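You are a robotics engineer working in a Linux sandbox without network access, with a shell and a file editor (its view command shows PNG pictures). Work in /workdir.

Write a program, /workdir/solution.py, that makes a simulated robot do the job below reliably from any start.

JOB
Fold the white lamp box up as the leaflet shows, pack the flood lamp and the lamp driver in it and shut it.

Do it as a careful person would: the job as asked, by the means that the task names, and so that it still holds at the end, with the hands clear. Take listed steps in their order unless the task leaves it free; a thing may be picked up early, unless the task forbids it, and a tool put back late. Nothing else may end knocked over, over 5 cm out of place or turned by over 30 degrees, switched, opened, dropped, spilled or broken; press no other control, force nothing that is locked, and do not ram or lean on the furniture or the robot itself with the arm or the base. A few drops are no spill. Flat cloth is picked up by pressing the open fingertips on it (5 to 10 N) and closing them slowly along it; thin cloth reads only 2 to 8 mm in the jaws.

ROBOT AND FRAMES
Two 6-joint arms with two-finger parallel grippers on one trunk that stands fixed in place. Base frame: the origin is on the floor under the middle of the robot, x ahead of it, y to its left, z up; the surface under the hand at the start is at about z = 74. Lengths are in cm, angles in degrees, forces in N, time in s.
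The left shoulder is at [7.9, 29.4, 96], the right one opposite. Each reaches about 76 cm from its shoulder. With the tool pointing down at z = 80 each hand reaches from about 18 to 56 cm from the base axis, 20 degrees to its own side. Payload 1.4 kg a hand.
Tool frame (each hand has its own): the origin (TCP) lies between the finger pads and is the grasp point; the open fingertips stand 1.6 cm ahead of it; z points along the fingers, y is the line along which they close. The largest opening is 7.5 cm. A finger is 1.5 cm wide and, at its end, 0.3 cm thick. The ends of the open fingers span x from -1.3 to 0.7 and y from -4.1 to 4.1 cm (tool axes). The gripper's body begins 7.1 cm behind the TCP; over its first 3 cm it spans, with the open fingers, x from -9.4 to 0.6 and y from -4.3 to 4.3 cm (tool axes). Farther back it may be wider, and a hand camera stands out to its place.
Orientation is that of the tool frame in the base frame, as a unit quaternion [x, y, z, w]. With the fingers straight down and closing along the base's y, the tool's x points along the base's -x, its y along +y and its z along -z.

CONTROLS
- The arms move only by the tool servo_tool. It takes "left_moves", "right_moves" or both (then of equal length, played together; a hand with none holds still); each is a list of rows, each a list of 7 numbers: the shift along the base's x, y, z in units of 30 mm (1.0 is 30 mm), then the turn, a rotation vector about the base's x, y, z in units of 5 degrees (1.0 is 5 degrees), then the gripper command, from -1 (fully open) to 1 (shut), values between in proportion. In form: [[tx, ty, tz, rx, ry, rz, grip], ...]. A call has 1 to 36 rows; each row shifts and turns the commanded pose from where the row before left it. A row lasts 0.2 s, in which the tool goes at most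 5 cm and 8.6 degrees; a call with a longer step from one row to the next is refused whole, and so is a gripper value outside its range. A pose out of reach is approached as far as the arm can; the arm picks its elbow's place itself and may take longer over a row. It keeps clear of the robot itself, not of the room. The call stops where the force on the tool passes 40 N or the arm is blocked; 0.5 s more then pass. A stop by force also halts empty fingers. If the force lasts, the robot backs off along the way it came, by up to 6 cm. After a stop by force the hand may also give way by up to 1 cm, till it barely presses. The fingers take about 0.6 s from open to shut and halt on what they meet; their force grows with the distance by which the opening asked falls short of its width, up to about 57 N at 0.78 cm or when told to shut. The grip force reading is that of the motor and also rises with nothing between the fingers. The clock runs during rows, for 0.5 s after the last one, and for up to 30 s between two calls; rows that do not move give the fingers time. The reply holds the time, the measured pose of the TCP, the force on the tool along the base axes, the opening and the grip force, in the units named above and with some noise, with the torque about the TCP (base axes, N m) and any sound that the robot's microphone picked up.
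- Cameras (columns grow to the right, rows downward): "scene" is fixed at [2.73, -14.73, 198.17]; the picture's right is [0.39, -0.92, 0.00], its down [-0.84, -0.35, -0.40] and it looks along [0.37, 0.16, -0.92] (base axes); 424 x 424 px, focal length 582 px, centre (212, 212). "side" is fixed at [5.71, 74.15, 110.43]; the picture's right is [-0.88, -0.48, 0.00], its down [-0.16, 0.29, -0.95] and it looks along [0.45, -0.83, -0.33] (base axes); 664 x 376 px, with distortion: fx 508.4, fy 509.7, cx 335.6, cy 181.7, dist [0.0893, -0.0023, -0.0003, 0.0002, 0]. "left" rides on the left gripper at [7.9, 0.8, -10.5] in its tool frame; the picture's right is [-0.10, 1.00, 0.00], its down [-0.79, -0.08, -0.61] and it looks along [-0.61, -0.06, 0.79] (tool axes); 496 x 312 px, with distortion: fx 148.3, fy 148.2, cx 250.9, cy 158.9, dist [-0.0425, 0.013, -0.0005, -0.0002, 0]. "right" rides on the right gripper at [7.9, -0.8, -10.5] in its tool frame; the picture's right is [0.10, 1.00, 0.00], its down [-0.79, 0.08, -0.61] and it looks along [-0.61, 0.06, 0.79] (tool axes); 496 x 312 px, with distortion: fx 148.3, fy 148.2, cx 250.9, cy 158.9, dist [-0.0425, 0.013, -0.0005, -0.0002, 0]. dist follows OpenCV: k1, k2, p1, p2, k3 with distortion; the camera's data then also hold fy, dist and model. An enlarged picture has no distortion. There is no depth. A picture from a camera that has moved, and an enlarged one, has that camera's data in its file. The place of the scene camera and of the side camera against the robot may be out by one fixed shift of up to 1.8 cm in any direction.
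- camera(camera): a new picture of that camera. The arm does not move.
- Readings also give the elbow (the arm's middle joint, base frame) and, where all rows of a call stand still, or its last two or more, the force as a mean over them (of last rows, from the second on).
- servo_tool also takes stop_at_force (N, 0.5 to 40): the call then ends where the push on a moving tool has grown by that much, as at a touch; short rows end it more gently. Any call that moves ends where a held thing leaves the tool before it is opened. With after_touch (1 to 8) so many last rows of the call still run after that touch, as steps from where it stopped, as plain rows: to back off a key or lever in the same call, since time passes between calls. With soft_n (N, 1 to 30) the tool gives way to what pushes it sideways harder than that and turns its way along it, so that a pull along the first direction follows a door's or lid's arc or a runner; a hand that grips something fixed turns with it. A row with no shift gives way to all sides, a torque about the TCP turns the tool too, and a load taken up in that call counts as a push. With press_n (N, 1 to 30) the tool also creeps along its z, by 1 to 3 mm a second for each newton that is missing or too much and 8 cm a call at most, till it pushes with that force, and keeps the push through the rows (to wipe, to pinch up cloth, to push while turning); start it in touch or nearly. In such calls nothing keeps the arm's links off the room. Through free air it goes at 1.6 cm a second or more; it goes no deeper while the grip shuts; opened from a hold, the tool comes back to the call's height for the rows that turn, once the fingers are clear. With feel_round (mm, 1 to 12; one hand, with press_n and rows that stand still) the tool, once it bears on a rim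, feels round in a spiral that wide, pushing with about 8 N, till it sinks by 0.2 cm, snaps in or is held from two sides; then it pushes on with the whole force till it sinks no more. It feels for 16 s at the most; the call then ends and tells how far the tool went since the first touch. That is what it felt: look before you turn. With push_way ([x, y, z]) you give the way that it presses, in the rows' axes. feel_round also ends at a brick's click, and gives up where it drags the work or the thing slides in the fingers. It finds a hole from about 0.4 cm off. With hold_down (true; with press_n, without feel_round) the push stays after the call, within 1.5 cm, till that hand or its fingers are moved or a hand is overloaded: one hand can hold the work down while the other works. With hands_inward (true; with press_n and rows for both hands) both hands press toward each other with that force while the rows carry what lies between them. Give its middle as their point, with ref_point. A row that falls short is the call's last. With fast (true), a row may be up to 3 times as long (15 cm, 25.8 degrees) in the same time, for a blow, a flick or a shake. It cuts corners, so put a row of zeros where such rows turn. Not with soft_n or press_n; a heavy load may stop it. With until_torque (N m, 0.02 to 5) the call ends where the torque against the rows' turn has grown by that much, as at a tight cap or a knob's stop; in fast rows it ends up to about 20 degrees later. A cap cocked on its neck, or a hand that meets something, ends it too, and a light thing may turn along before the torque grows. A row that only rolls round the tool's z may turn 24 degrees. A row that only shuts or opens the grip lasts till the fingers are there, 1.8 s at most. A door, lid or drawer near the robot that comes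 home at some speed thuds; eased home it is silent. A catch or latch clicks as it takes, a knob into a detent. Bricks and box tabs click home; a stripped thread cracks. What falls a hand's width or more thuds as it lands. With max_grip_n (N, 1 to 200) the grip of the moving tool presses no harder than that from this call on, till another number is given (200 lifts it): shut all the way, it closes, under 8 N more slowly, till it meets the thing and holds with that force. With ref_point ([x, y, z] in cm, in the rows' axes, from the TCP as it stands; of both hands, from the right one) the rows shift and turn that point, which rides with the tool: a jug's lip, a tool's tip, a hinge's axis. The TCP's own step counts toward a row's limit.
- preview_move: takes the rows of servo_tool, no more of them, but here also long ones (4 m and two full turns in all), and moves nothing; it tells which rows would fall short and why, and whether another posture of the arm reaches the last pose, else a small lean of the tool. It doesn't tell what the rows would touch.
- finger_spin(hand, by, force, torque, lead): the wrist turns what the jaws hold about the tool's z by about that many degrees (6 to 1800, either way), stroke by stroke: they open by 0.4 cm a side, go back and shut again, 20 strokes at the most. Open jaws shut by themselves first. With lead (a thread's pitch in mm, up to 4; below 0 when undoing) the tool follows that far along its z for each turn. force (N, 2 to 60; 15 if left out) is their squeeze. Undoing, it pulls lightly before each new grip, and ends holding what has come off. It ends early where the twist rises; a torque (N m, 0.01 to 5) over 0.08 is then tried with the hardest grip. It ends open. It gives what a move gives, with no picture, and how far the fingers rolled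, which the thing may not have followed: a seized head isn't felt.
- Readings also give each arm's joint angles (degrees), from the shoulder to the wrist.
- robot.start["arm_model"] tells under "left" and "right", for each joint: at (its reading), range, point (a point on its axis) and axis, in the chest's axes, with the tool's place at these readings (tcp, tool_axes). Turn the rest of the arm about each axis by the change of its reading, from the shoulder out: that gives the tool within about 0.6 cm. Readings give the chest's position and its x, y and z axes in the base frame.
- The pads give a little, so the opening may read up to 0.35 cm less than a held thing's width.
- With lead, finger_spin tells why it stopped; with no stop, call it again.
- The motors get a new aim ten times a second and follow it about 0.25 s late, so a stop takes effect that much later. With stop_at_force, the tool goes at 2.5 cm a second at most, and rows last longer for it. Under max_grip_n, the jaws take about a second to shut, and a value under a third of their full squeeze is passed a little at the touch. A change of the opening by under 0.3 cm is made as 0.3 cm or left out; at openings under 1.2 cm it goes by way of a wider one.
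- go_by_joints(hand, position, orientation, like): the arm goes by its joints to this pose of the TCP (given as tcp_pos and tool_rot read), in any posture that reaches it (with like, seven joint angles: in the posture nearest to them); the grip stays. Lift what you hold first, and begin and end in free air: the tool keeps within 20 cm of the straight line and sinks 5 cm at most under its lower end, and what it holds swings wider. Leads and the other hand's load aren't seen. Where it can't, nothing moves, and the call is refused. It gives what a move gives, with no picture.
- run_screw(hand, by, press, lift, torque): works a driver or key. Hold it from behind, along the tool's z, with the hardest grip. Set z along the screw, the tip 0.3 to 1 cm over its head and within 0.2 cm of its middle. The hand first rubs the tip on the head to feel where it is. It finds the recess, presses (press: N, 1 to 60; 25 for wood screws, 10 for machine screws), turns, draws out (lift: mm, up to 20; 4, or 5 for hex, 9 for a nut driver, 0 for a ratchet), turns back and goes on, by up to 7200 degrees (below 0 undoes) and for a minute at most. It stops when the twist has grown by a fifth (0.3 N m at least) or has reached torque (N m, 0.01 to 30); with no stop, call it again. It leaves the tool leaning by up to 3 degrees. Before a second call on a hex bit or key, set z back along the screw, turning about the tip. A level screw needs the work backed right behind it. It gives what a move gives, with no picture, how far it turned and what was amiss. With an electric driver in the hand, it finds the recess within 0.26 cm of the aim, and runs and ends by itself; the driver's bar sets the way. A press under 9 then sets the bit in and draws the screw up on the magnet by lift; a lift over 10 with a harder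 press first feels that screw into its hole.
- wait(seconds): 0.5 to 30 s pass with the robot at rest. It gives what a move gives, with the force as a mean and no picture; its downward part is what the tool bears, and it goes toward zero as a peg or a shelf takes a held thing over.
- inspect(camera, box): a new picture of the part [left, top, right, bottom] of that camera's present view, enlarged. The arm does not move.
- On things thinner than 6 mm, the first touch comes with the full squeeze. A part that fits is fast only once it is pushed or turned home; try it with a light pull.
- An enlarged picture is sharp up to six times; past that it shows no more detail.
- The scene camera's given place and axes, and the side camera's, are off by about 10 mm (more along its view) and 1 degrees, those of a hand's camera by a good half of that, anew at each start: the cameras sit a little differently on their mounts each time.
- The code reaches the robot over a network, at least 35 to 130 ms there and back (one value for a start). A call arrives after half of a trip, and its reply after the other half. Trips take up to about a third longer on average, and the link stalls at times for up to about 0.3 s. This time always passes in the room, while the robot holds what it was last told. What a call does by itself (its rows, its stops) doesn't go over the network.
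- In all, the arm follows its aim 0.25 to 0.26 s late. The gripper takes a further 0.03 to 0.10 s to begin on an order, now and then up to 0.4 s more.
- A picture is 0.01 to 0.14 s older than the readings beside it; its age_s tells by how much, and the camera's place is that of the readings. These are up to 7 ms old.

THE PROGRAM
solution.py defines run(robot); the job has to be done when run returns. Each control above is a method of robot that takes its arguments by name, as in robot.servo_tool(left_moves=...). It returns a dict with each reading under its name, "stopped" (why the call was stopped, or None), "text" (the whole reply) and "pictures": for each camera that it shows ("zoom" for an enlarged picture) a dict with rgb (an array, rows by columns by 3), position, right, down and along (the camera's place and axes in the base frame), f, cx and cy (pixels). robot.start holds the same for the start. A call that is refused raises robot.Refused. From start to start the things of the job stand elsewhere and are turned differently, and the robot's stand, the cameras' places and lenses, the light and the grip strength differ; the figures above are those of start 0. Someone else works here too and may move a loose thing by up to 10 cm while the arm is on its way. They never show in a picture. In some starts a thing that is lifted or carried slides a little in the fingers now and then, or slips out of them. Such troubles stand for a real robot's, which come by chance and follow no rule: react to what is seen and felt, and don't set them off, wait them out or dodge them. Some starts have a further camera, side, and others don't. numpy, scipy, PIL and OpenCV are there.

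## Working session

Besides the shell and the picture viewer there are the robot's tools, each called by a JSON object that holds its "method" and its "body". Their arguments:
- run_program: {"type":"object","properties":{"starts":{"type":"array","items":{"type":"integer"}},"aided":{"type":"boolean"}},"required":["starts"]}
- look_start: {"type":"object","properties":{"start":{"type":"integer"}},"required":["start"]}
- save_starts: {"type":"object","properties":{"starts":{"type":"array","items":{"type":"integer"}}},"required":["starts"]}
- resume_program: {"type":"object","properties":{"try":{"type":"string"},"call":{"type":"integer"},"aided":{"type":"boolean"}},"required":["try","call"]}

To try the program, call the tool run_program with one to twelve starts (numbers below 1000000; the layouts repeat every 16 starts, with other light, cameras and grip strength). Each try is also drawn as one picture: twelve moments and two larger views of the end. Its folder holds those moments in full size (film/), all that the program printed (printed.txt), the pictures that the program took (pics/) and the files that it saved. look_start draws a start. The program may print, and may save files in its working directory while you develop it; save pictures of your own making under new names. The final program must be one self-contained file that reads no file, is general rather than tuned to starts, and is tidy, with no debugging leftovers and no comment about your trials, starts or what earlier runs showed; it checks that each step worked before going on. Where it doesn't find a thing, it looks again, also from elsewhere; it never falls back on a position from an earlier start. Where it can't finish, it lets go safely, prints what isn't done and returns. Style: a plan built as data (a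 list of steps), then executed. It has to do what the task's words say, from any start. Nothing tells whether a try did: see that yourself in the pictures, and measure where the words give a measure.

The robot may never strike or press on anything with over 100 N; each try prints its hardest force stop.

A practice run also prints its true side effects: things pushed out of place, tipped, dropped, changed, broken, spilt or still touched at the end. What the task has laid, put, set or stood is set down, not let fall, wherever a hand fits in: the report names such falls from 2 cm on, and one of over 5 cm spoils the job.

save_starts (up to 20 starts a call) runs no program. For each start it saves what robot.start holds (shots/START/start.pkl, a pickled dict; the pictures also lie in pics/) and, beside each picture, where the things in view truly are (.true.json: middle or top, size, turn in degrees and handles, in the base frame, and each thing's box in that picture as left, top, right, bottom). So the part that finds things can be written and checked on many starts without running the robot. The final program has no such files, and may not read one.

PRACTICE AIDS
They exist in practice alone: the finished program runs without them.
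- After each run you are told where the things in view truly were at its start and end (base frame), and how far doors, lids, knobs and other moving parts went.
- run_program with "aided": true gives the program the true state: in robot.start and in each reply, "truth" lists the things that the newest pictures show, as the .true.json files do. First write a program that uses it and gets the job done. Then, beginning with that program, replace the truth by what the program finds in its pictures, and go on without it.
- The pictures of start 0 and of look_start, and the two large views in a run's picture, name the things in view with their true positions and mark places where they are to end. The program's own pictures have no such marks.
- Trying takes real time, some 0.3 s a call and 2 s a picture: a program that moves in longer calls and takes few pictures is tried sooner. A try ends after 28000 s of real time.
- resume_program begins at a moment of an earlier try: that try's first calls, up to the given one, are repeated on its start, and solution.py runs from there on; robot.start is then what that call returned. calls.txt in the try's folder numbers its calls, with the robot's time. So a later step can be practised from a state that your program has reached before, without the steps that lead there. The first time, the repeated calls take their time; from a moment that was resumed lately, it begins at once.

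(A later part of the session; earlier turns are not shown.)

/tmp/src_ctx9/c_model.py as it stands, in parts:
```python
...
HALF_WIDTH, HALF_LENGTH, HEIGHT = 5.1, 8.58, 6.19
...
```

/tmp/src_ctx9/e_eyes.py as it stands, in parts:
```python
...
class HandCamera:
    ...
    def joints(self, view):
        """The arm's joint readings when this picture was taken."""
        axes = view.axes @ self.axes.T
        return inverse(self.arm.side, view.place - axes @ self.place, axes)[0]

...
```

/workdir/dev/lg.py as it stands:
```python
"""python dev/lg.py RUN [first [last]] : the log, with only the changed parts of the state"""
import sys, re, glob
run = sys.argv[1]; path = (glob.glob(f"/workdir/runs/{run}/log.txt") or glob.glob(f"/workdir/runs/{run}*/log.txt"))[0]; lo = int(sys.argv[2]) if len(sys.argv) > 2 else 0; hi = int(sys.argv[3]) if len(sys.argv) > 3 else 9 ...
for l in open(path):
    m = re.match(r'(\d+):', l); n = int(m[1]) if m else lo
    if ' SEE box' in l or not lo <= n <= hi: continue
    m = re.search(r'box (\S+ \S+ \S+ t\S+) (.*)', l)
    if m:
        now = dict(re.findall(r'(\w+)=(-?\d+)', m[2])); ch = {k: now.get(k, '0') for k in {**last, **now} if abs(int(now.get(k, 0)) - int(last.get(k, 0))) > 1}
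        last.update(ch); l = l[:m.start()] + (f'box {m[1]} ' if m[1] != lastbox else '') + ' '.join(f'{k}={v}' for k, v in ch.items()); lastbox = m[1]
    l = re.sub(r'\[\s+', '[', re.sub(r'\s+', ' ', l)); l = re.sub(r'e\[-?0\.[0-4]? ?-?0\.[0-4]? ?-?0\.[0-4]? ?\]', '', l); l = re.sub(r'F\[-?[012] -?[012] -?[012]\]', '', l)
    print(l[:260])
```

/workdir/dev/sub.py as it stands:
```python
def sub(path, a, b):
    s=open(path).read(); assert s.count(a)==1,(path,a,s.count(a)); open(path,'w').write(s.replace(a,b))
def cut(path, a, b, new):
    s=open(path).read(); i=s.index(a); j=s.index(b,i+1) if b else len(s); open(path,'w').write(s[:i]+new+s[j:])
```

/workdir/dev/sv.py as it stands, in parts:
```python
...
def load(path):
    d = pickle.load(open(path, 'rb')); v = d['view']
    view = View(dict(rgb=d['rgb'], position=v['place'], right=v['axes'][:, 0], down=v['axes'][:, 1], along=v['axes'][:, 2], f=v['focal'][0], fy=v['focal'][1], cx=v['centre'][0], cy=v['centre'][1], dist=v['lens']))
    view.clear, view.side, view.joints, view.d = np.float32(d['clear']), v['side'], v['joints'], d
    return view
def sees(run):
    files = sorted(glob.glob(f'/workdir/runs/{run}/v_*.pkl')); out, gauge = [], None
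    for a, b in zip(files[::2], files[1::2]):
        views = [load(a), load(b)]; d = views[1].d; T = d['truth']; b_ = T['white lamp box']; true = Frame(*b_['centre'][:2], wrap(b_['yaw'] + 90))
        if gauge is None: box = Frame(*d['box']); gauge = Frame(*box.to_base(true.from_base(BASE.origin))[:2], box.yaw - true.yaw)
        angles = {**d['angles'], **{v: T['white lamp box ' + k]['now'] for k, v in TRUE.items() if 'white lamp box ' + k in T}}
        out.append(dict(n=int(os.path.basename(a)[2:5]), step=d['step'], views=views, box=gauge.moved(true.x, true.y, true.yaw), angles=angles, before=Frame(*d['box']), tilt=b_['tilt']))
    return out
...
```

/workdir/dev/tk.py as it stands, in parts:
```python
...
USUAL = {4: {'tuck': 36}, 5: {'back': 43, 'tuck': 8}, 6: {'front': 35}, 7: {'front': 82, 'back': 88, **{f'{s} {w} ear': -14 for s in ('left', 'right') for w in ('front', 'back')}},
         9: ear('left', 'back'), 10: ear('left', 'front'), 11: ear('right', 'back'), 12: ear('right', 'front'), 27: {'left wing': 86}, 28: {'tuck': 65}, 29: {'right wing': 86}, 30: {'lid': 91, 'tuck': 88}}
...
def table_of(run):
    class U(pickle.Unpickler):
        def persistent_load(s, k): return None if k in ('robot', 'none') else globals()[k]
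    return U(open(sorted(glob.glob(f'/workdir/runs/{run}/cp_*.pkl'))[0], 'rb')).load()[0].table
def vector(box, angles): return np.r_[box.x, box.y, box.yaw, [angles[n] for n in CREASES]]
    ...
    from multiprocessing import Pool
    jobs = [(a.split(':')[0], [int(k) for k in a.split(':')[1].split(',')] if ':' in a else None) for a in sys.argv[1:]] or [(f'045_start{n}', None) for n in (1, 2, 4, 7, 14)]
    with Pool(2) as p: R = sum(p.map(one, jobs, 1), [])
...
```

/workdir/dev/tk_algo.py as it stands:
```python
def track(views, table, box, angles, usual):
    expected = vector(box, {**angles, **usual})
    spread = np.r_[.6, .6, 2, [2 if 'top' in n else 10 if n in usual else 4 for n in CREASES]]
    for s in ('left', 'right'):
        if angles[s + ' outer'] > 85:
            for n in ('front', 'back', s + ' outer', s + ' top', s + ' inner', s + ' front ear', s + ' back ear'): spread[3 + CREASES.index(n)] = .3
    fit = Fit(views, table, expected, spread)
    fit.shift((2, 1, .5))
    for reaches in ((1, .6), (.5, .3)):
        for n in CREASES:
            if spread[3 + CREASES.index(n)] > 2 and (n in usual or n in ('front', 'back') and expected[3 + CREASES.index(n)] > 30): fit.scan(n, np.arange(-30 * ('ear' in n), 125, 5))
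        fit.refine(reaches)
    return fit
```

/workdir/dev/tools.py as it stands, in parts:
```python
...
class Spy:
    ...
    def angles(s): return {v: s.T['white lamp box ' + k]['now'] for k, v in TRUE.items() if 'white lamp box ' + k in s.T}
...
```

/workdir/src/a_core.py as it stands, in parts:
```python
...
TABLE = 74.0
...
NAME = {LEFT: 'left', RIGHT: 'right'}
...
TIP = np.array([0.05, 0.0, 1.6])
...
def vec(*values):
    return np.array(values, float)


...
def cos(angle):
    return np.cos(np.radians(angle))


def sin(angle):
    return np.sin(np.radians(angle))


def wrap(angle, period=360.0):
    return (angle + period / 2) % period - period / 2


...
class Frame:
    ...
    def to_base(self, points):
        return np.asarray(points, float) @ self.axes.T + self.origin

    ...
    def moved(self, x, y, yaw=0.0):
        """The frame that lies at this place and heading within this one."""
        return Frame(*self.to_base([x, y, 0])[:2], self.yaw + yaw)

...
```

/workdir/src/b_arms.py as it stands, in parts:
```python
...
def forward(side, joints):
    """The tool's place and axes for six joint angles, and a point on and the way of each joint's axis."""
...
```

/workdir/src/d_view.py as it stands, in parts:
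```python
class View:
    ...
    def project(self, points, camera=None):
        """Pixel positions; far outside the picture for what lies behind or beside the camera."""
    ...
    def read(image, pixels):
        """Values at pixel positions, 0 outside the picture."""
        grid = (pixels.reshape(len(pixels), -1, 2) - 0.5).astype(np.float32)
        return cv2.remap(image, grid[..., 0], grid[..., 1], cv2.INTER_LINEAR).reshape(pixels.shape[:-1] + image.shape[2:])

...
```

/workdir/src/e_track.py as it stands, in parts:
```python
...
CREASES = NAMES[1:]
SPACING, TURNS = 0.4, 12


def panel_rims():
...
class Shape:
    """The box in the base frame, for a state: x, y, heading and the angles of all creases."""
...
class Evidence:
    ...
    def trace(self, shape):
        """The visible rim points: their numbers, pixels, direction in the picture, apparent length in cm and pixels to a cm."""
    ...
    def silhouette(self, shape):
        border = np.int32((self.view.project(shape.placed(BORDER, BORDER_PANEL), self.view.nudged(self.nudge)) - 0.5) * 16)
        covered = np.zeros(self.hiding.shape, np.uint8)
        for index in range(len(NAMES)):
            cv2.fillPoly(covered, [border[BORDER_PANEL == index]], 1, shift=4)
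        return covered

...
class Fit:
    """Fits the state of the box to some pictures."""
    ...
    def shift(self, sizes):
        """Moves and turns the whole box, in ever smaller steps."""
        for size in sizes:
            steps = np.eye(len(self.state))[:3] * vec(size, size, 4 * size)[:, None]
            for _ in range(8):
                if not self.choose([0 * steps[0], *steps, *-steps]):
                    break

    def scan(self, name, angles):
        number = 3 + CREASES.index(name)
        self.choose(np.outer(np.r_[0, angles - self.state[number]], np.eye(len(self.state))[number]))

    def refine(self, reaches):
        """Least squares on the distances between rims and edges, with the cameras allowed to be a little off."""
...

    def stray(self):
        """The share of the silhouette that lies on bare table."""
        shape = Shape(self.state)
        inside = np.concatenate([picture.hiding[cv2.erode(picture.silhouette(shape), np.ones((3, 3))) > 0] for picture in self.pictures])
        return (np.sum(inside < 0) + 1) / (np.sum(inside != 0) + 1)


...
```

View /workdir/pics/m.png

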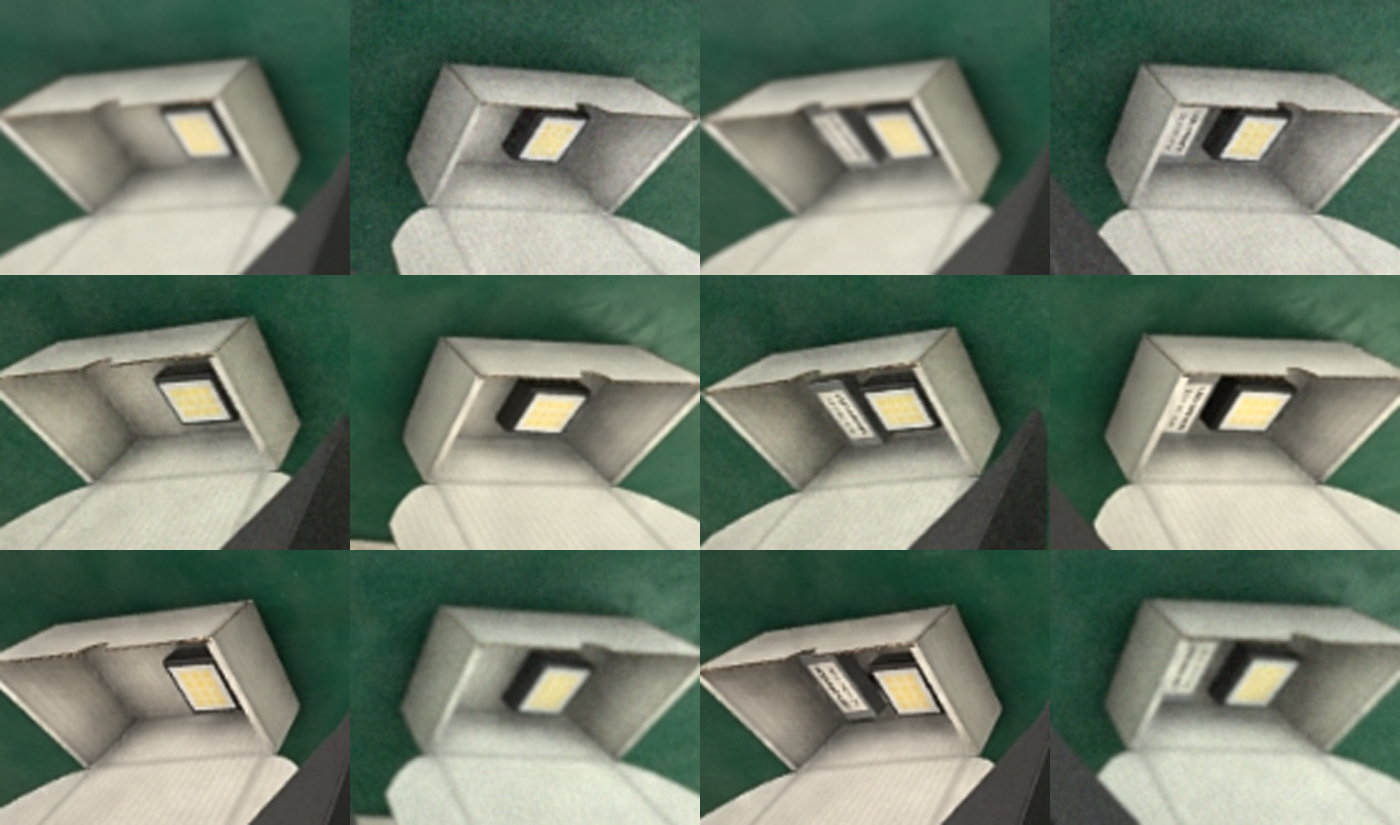

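```bash
cd /workdir && export OMP_NUM_THREADS=1 && python - <<'E'
exec(open('/workdir/dev/sv.py').read().split("if __name__")[0])
x,y=np.meshgrid(np.arange(-4.6,4.7,.2),np.arange(-7.6,7.7,.2)); mouth=np.stack([x,y,0*x+HEIGHT],-1)
for run in ('045_start1','045_start4','045_start2','045_start14'):
    S=sees(run)
    for s in S:
        if s['step'] in (24,25,26):
            out=[]
            for v in s['views']:
                p=v.project(s['box'].to_base(mouth)); l=v.read(v.light,p); c=v.read(v.clear,p)>.99
                w=np.percentile(v.light,97)
                out.append((round(c.mean(),2),[int(((l<t*w)&c).sum()*.04) for t in (.25,.3,.35,.4,.45)]))
            print(run,s['step'],*out)
E
```

```text
045_start1 24 (np.float64(0.5), [2, 5, 8, 12, 17]) (np.float64(0.07), [0, 0, 0, 0, 0])
045_start1 25 (np.float64(1.0), [0, 0, 0, 2, 7]) (np.float64(1.0), [5, 5, 6, 9, 17])
045_start1 26 (np.float64(1.0), [1, 3, 6, 13, 20]) (np.float64(1.0), [5, 6, 7, 9, 21])
045_start4 24 (np.float64(0.47), [0, 2, 4, 8, 12]) (np.float64(0.04), [0, 0, 0, 0, 2])
045_start4 25 (np.float64(1.0), [0, 0, 1, 4, 11]) (np.float64(1.0), [5, 6, 7, 13, 23])
045_start4 26 (np.float64(1.0), [4, 6, 12, 22, 33]) (np.float64(1.0), [5, 5, 7, 13, 24])
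045_start2 24 (np.float64(0.5), [3, 7, 10, 14, 20]) (np.float64(0.03), [0, 0, 0, 0, 0])
045_start2 25 (np.float64(1.0), [0, 2, 3, 7, 14]) (np.float64(1.0), [6, 7, 10, 18, 26])
045_start2 26 (np.float64(1.0), [7, 11, 19, 29, 38]) (np.float64(1.0), [5, 5, 8, 17, 26])
045_start14 24 (np.float64(0.5), [1, 2, 4, 6, 10]) (np.float64(0.06), [0, 0, 0, 0, 0])
045_start14 25 (np.float64(1.0), [0, 0, 1, 4, 9]) (np.float64(1.0), [6, 7, 9, 16, 23])
045_start14 26 (np.float64(1.0), [1, 5, 11, 19, 28]) (np.float64(1.0), [6, 7, 9, 17, 24])
```

```bash
cd /workdir && python dev/steps.py 045 27 30; grep -n "DO 29\|DO 30\|DO 27" runs/045_start14/log.txt runs/045_start2/log.txt | head; cat /tmp/l3.py; cat /tmp/l2.py
```

```text
1: [27] back90 rbe90 lw89 [28] tuck65 [29] rw148 @39.8,0.3,4 [30] tuck88 rw89 lid91 @40.5,0.3,0 | 275:508s ALL DONE
2: [27] lw85 [28] tuck64 [29] rw149 @40.1,0.9,3 [30] tuck73 back91 lid10 rw81 @35.4,1.3,-34 | 265:490s FAILED 30 shut the lid it did not come off
4: [27] lw87 @41.0,0.8,2 [28] tuck61 [29] rw150 @42.0,1.2,5 [30] tuck88 rw89 lid91 @42.6,1.1,0 | 319:610s ALL DONE
5: | 15:12s FAILED 1 get the lamp driver out of the way the lamp driver is out of reach
7: | 183:346s FAILED 18 roll the right side over and lock it it did not come off
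10: | 31:24s FAILED 1 get the lamp driver out of the way the lamp driver is not to be seen
13: | 31:23s FAILED 1 get the lamp driver out of the way the lamp driver is not to be seen
14: [27] lw92 [28] tuck64 [29] rw101 @40.5,0.6,-1 [30] tuck76 lid7 rw54 @36.5,1.8,-44 | 279:510s FAILED 30 shut the lid it did not come off
runs/045_start14/log.txt:222:237:422s DO 27 fold the left wing
runs/045_start14/log.txt:237:253:456s DO 29 fold the right wing
runs/045_start14/log.txt:249:265:480s DO 30 shut the lid
runs/045_start2/log.txt:208:223:403s DO 27 fold the left wing
runs/045_start2/log.txt:223:239:436s DO 29 fold the right wing
runs/045_start2/log.txt:235:251:460s DO 30 shut the lid
exec(open('/tmp/l2.py').read().split("if __name__")[0])
def trial(P):
    g=flapped(P); out=[]; see=g.see
    def s2(): see(); out.append(st(g))
    g.see=s2; shut_lid(g,R); g.r.wait(3); out.append(st(g)); return ' | '.join(o.split(' ',3)[3].split(' lw')[0] for o in out[:-1]), out[-1], [t for t in g.limits if 'LIM' in t][:1]
for r in many(trial,VAR2): print(*r)
exec(open('/tmp/l1.py').read().split('def trial')[0])
import pickle
def flapped(P,v=0):
    g=boxed(P,0); g.state=lambda: st(g); r=g.r
    for n,a,top in (('tuck flap',66,125),('left lid wing',90,165),('right lid wing',84,155)):
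        i=r.names.index(n); r.d.joint(n).qpos=np.radians(a); r.top[i]=np.radians(top); r.ref[i]=np.radians(a-3); r.extra[i]=np.radians(3); r.z[i]=np.radians(a); r.m.qpos_spring[r.ca[i]]=np.radians(a)
    r.wait(.5); g.see(); return g
if __name__=='__main__':
    g=flapped({}); print(st(g)); g.v=2; g.snap=1; g.r.VIEW=dict(az=268,el=5,at=(0,0,11),half=14)
    with slow(g): shut_lid(g,R)
    g.r.frames=g.r.frames[1:17]; g.r.sheet()
```

```bash
cd /workdir && python dev/lg.py 045_start14 253 279; python dev/lg.py 045_start1 246 275 | tail -28; cat /tmp/l1.py
```

```text
253:456s DO 29 fold the right wing 
254:459s r[2.3 -21.5 15.1]e[0. -0.5 0.1] box 39.3 0.1 -5 t0 front=89 back=90 tuck=64 lfe=89 lbe=90 lw=92 lo=90 lt=91 li=88 rfe=90 rbe=90 ro=90 rt=95 ri=85
255:463s l[-5.2 6.1 9. ] r[1.9 -21.7 14.6]e[-0.2 -0.7 -0.4] 
256:464s l[-4.9 4. 4.5] 
257:468s l[-4.9 3.9 4.5] box 40.2 0.3 -4 t0 
260:470s r[7.5 -16. 10.1] box 40.2 0.3 -3 t0 
261:471s r[7.3 -11.7 9.5]e[-0.3 -0.5 -0.3] 
262:476s r[5.5 -7. 9.4]e[0.6 -1.7 -0.4]F[-2 -6 2] box 40.6 0.6 0 t0 rw=101
263:480s r[2. -21.5 15.1]e[-0. -0.5 0.1] box 40.5 0.6 -1 t0 lid=2
265:480s CP after 29 
265:480s DO 30 shut the lid 
266:484s l[-4.5 18.9 15.2] rw=56
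269:488s l[2.2 1.7 19.9] r[6.5 -4.9 13.1]e[-0.7 -0.4 -0.8] 
270:492s l[0.9 1.8 15.1]e[1.4 -0.1 1.3]F[-1 1 3] tuck=114 lid=9
271:493s r[4.4 -5. 13.6]e[0.2 -0.5 -0.1]F[3 0 0] tuck=116
272:497s l[-3. 1.9 8.4]e[1.2 -0.1 0.8] r[-1.8 -5.5 8.3]e[0.2 -1. -0.7] box 37.2 1.3 -40 t0 tuck=136 rw=54
273:499s l[-8.1 2.3 8.8] tuck=77
274:500s l[-5.5 18.3 14. ]e[0.5 0.3 0. ] 
275:502s r[-2.9 -6.3 4. ]e[-0.5 -1.9 -2.4] box 36.5 1.6 -44 t0 
277:510s r[-2.1 -18.5 14.2]e[-0.1 -0.5 0.2] box 36.5 1.8 -44 t0 lid=7
279:510s FAILED 30 shut the lid it did not come off 
279:510s CP failed 
246:451s l[2.1 2.2 14.7]e[0.5 0.2 0.4]F[-2 1 4] box 39.1 0.1 3 t0 front=91 back=90 tuck=123 lfe=90 lbe=90 lw=89 lo=90 lt=91 li=89 rfe=90 rbe=90 ro=90 rt=93 ri=86
247:455s l[0.3 17. 22.1] tuck=65
249:455s DO 29 fold the right wing 
250:458s r[1.6 -21. 15.1] 
251:462s l[-4.9 6.3 9.1] r[1.5 -21.6 14.7]e[-0.5 -0.6 -0.3] 
252:463s l[-5. 4.4 4.5] 
253:466s l[-4.9 4.2 4.4]F[0 1 4] box 39.7 0.2 3 t0 
256:468s r[7. -16. 9.7]e[-0.5 -0.5 -0.8]F[-3 0 0] 
257:469s r[7.1 -11.6 9.6] 
258:474s r[5.1 -6.3 9.4]e[0.4 -0.9 -0.4]F[0 -3 1] box 39.8 0.3 5 t0 lid=-2 rw=148
259:478s r[1.6 -21.3 14.9] box 39.8 0.3 4 t0 lid=0
261:478s CP after 29 
261:478s DO 30 shut the lid 
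262:482s l[-4.8 19.2 15. ]e[0.5 0.2 -0. ] rw=80
265:486s l[2.8 1.8 19.8] r[7.3 -4.8 13.5] 
266:489s l[0.6 2. 14.7]e[1.2 0. 0.9] tuck=114 lid=8
267:491s r[4.4 -5.1 13.5]e[0.2 -0.6 -0.2]F[3 0 0] 
268:495s l[-4.3 2. 7.5] r[-1.5 -5. 9. ] box 40.5 0.3 0 t0 tuck=105 lid=68 rw=89
269:497s l[-8.2 2.4 8.6] 
270:498s l[-5.7 18.3 14.2] lid=70
271:500s r[-2.3 -5.3 5.9]e[0.2 -0.8 -0.6]F[0 -1 8] front=89 tuck=88 lid=91
273:508s r[-2.3 -18.4 13.8]F[-3 0 0] 
275:508s ALL DONE 
exec(open('/workdir/dev/h.py').read())
import mujoco
L,R=1,-1
def boxed(P,v=0,items=True,**k):
    A={'front':90,'back':90,'lid':0,'tuck':4}
    for n in NAME.values(): A.update({f'{n} {p}':a for p,a in (('front ear',90),('back ear',90),('outer',89.7),('top',92),('inner',87.5))})
    I={'flood lamp':(40.7,2.3,0),'lamp driver':(40.7,-3.6,0)} if items else {'flood lamp':(38.7,35,0),'lamp driver':(40,-33,0)}
    g=Rig(v,yaw=0,x=40.5,y=0,angles=A,**{**P,**I,'rev':35,**k}); r=g.r
    if items:
        for n in I: r.d.joint(n).qpos[2]+=.002
    for i,n in enumerate(r.names):
        if any(w in n for w in ('wall','ear')): r.top[i]=np.radians(172); r.ref[i]=np.radians(88)
    for h in NAME.values(): r.d.eq_active[r.m.equality(h+'lock').id]=1
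    r.locked={'left','right'}; g.v=0; g.go({1:[(32,24,16)],-1:[(32,24,16)]},BASE); g.v=v; g.see(); return g
def st(g): b,a,t=g.true(); return f'{b.x:.1f} {b.y:.1f} {b.yaw:.0f} t{t} '+' '.join(f'{short(k)}={a[k]:.0f}' for k in ('lid','tuck','left wing','right wing'))
def trial(P,v=0):
    g=boxed(P,v,snap=v); g.r.VIEW=dict(az=225,el=20,at=(0,0,11),half=20); g.state=lambda: st(g); out=[]
    hold_lid(g,R); fold_wing(g,L); fold_tuck(g,L); out.append(st(g)); hold_front(g,L); leave_lid(g,R); g.see(); fold_wing(g,R); leave_front(g,L); g.see(); out.append(st(g)); shut_lid(g,R); g.r.wait(3); out.append(st(g))
    return g if v else (' | '.join(out),round(g.r.d.time),[t for t in g.limits if 'LIM' in t][:1])
if __name__=='__main__':
  if len(sys.argv)>1:
    for r in many(trial,VAR2): print(*r)
  else: g=trial({},2); g.r.frames=g.r.frames[-12:]; g.r.sheet(4,20)
```

```bash
cd /workdir && export OMP_NUM_THREADS=1 && python - <<'E'
exec(open('dev/sub.py').read())
p='src/e_track.py'
sub(p,"SPACING, TURNS = 0.4, 12\n","SPACING, TURNS = 0.4, 12\nCAMERA_SPREAD = vec(0.25, 0.25, 0.25, 0.5, 0.5, 0.5)\n")
cut(p,"    def stray(self):","",'''    def settle(self, loose):
        """From about the right place to the exact one. The loose creases are tried at every angle."""
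        self.shift((2, 1, 0.5))
        for reaches in ((1, 0.6), (0.5, 0.3)):
            for name in loose:
                self.scan(name, np.arange(-30 * ('ear' in name), 125, 5))
            self.refine(reaches)

    def search(self, loose):
        """Looks for a box that is far from where it was expected."""
        self.spread = np.r_[8, 8, 30, self.spread[3:]]
        for picture in self.pictures:
            picture.nudge = np.zeros(6)
        found = []
        for yaw in (0, -25, 25, -50, 50):
            self.state = self.expected + yaw * np.eye(len(self.state))[2]
            self.shift((8, 4, 2))
            found.append(self.state)
        self.state = max(found, key=self.score)
        self.settle(loose)

    def agreement(self):
        """The share of the silhouette that lies on bare table, and the share of the visible rims that lie on edges."""
        shape, inside, lengths, on_edges = Shape(self.state), [], [], []
        for picture in self.pictures:
            _, pixels, directions, length, _ = picture.trace(shape)
            inside += list(picture.hiding[cv2.erode(picture.silhouette(shape), np.ones((3, 3))) > 0])
            lengths += list(length)
            on_edges += list(picture.read(picture.near_edge, pixels, directions))
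        return (np.sum(np.less(inside, 0)) + 1) / (np.count_nonzero(inside) + 1), np.dot(lengths, on_edges) / (sum(lengths) + 10)
''')
E
cat > /tmp/q1.py <<'E'
exec(open('/workdir/dev/tk.py').read().split("def one")[0])
def setup(views, table, box, angles, usual):
    expected = vector(box, {**angles, **usual})
    spread = np.r_[.6, .6, 2, [2 if 'top' in n else 10 if n in usual else 4 for n in CREASES]]
    for s in ('left', 'right'):
        if angles[s + ' outer'] > 85:
            for n in ('front', 'back', s + ' outer', s + ' top', s + ' inner', s + ' front ear', s + ' back ear'): spread[3 + CREASES.index(n)] = .3
    loose=[n for n in CREASES if spread[3 + CREASES.index(n)] > 2 and (n in usual or n in ('front', 'back') and expected[3 + CREASES.index(n)] > 30)]
    return Fit(views, table, expected, spread), loose
def one(run):
    S, table, out = sees(run), table_of(run), []; rng=np.random.default_rng(int(run.split('start')[1]))
    for k, s in enumerate(S):
        last = S[k - 1]['angles'] if k else dict.fromkeys(CREASES, 0.0); true = vector(s['box'], s['angles'])
        changed = k and (k + 1 == len(S) or S[k + 1]['step'] != s['step'] or max(abs(s['angles'][n] - last[n]) for n in USUAL.get(s['step'], ['lid'])) > 12)
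        usual = USUAL.get(s['step'], {}) if changed else {}
        d=rng.uniform(2,10); a=rng.uniform(0,360); off=(d*cos(a),d*sin(a),rng.normal()*18)
        res=[]
        for box in (s['before'], s['before'].moved(*off)):
            fit,loose=setup(s['views'],table,box,last,usual); t=time.process_time(); fit.settle(loose)
            def rec():
                e=fit.state-true; e[2]=wrap(e[2])
                for side in ('left', 'right'): i = 3 + CREASES.index(side + ' top'); e[i + 1] += e[i]; e[i] = 0
                return (np.hypot(*e[:2]),abs(e[2]),np.abs(e[3:]).max(),*fit.agreement(),time.process_time()-t)
            res.append(rec())
        fit.search(loose); res.append(rec()); out.append((run,k,s['step'],res))
    return out
from multiprocessing import Pool
with Pool(2) as p: R=sum(p.map(one,[f'045_start{n}' for n in (1,2,4,7,14)],1),[])
pickle.dump(R,open('/tmp/q1.pkl','wb'))
np.set_printoptions(precision=2)
for j,tag in enumerate(('near','far settle','far search')):
    A=np.array([r[3][j] for r in R]); good=(A[:,0]<1)&(A[:,1]<3.5)
    print(tag,good.sum(),len(A),'t',A[:,5].mean())
    print('  good stray',np.percentile(A[good,3],[50,90,98,100]),'support',np.percentile(A[good,4],[0,2,10,50]),'angle err',np.percentile(A[good,2],[50,90,98,100]))
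    for r,a in zip(R,A):
        if not(a[0]<1 and a[1]<3.5) and (a[3]<.06 or j==2): print('  bad',r[0][4:],r[1],r[2],a)
E
time python /tmp/q1.py
```

```text
near 159 159 t 0.8262811545283022
  good stray [0.   0.   0.   0.01] support [0.55 0.59 0.66 0.8 ] angle err [ 2.65  7.49 65.42 67.88]
far settle 136 159 t 1.053413238031447
  good stray [0.   0.   0.   0.01] support [0.55 0.58 0.66 0.8 ] angle err [ 2.69  7.78 64.84 67.76]
  bad start1 22 22 [ 2.61 32.99 20.49  0.05  0.42  0.87]
  bad start2 18 17 [ 3.42 17.58 78.91  0.03  0.35  1.55]
  bad start2 30 29 [1.02 9.46 8.92 0.   0.49 0.58]
  bad start2 32 30 [ 1.23  9.92 67.85  0.05  0.47  0.28]
  bad start4 2 4 [ 5.1  11.49  5.31  0.06  0.48  0.7 ]
  bad start4 3 5 [ 4.12 45.24  4.55  0.05  0.29  0.86]
  bad start4 5 6 [1.02 1.84 1.58 0.   0.7  0.93]
  bad start7 19 17 [ 3.32 16.36 66.98  0.04  0.28  1.49]
  bad start14 1 4 [ 6.21 12.3  11.58  0.06  0.48  0.79]
  bad start14 24 24 [ 1.26 16.87 19.24  0.01  0.48  1.12]
  bad start14 27 27 [ 1.71 46.2   3.76  0.04  0.17  0.31]
  bad start14 31 29 [ 0.44  5.24 13.94  0.06  0.54  0.87]
far search 140 159 t 3.3659893258805034
  good stray [0.   0.   0.   0.01] support [0.56 0.61 0.67 0.81] angle err [ 2.68  7.52 38.47 66.09]
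  bad start1 24 24 [ 3.99 90.24 23.31  0.03  0.42  3.48]
  bad start1 32 30 [ 2.5  77.79 67.72  0.14  0.44  3.09]
  bad start2 2 5 [11.41 44.74  9.73  0.07  0.21  3.05]
  bad start2 24 24 [ 4.32 91.44  5.3   0.03  0.49  3.53]
  bad start2 27 27 [ 2.35 14.36  2.22  0.01  0.47  1.94]
  bad start2 28 27 [1.13 1.4  3.17 0.   0.54 2.93]
  bad start2 32 30 [ 0.94  8.66 67.85  0.04  0.49  1.68]
  bad start4 2 4 [2.78 6.09 4.92 0.02 0.56 2.45]
  bad start4 19 17 [3.37 8.95 7.48 0.06 0.51 3.68]
  bad start4 20 18 [1.4  1.08 7.09 0.01 0.66 4.16]
  bad start4 24 22 [ 3.61 45.26 23.51  0.03  0.28  3.38]
  bad start4 29 27 [15.03 36.23  1.88  0.06  0.45  2.09]
  bad start4 32 29 [ 4.02 89.07  0.83  0.26  0.28  3.03]
  bad start4 33 29 [ 0.86 10.37 63.22  0.1   0.5   2.95]
  bad start4 34 30 [ 2.36 90.62 67.02  0.11  0.35  2.56]
  bad start4 35 30 [ 4.15 90.74  9.69  0.18  0.6   3.75]
  bad start14 24 24 [ 1.28 17.1  19.57  0.01  0.48  3.42]
  bad start14 27 27 [14.31 93.2   0.89  0.14  0.46  2.49]
  bad start14 28 27 [ 1.38  8.89 12.01  0.    0.44  2.8 ]
real	7m0.624s
user	12m5.657s
sys	0m1.471s
```

```bash
cd /workdir && export OMP_NUM_THREADS=1 && python - <<'E'
exec(open('/workdir/dev/sv.py').read().split("if __name__")[0])
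np.set_printoptions(precision=2)
for n in (1,2,4,7,14):
    run=f'045_start{n}'
    class U(pickle.Unpickler):
        def persistent_load(s, k): return None if k in ('robot', 'none') else globals()[k]
    job=U(open(sorted(glob.glob(f'/workdir/runs/{run}/cp_*.pkl'))[0], 'rb')).load()[0]
    f=open(f'runs/{run}/joints.pkl','rb'); R=[]
    while True:
        try: R.append(pickle.load(f))
        except EOFError: break
    for side in NAME:
        out={}
        for k,s,w,lead,j,push,force,ok,gap in R:
            if s!=side or push[2]>-4: continue
            p,a=forward(s,j+job.arms[s].errors)[:2]; z=(p+a@TIP)[2]-TABLE
            if z<1: out.setdefault(int(round(-push[2])),[]).append(f'{z:.2f}/{force[2]:.0f}')
        print(n,NAME[side],out)
E
```

```text
1 left {5: ['0.01/6', '0.00/1', '-0.12/5', '-0.13/3', '-0.13/7', '-0.13/8'], 15: ['-0.05/14', '0.01/13', '0.05/14', '0.06/15']}
1 right {5: ['-0.21/3', '-0.26/5', '-0.23/6', '-0.18/4', '-0.25/5', '-0.28/5'], 15: ['-0.16/15', '-0.01/14', '0.02/14', '0.00/15']}
2 left {5: ['-0.34/3', '-0.16/2', '-0.27/5', '-0.29/8'], 15: ['-0.23/12', '-0.12/12', '-0.09/12', '-0.08/14']}
2 right {5: ['-0.30/4', '-0.30/6', '-0.26/6', '-0.31/4'], 15: ['-0.26/14', '-0.10/15', '-0.05/13'], 14: ['0.98/15']}
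4 left {5: ['-0.68/3', '-0.61/6', '-0.13/-0', '-0.63/2', '-0.44/0', '-0.82/1', '-0.21/-1', '-0.66/4', '-0.10/-0', '-0.64/2', '0.25/-0', '-0.67/4', '-0.32/7', '-0.76/5', '-0.52/1', '-0.45/3', '-0.64/3', '-0.72/2'], 15: ['-0.73/10', '-0.56/11', '-0.53/9']}
4 right {5: ['-0.20/2', '0.28/-0', '-0.22/0', '-0.24/3', '-0.26/5', '-0.02/-0', '-0.22/-0', '-0.22/2', '-0.23/4', '-0.05/1', '-0.16/4', '-0.13/-1', '-0.17/4', '-0.17/0', '-0.30/6', '-0.37/4'], 15: ['-0.20/14', '-0.04/11', '-0.01/14']}
7 left {5: ['-0.29/5', '-0.03/1', '-0.40/3', '-0.19/2', '-0.37/4'], 15: ['-0.47/14', '-0.29/12', '-0.29/9', '-0.35/16'], 14: ['0.89/12']}
7 right {5: ['-0.04/3', '-0.09/5', '-0.02/2', '-0.15/6', '-0.15/4', '-0.14/5', '-0.17/6'], 15: ['0.04/14', '0.12/13']}
14 left {5: ['-0.49/2', '-0.61/2', '-0.40/4', '-0.55/5'], 15: ['-0.43/13', '-0.20/11', '-0.18/12', '-0.22/16'], 14: ['0.99/13']}
14 right {5: ['-0.13/4', '-0.15/3', '-0.16/6', '-0.15/6'], 15: ['-0.06/14', '0.04/12', '0.09/16', '0.10/15']}
```

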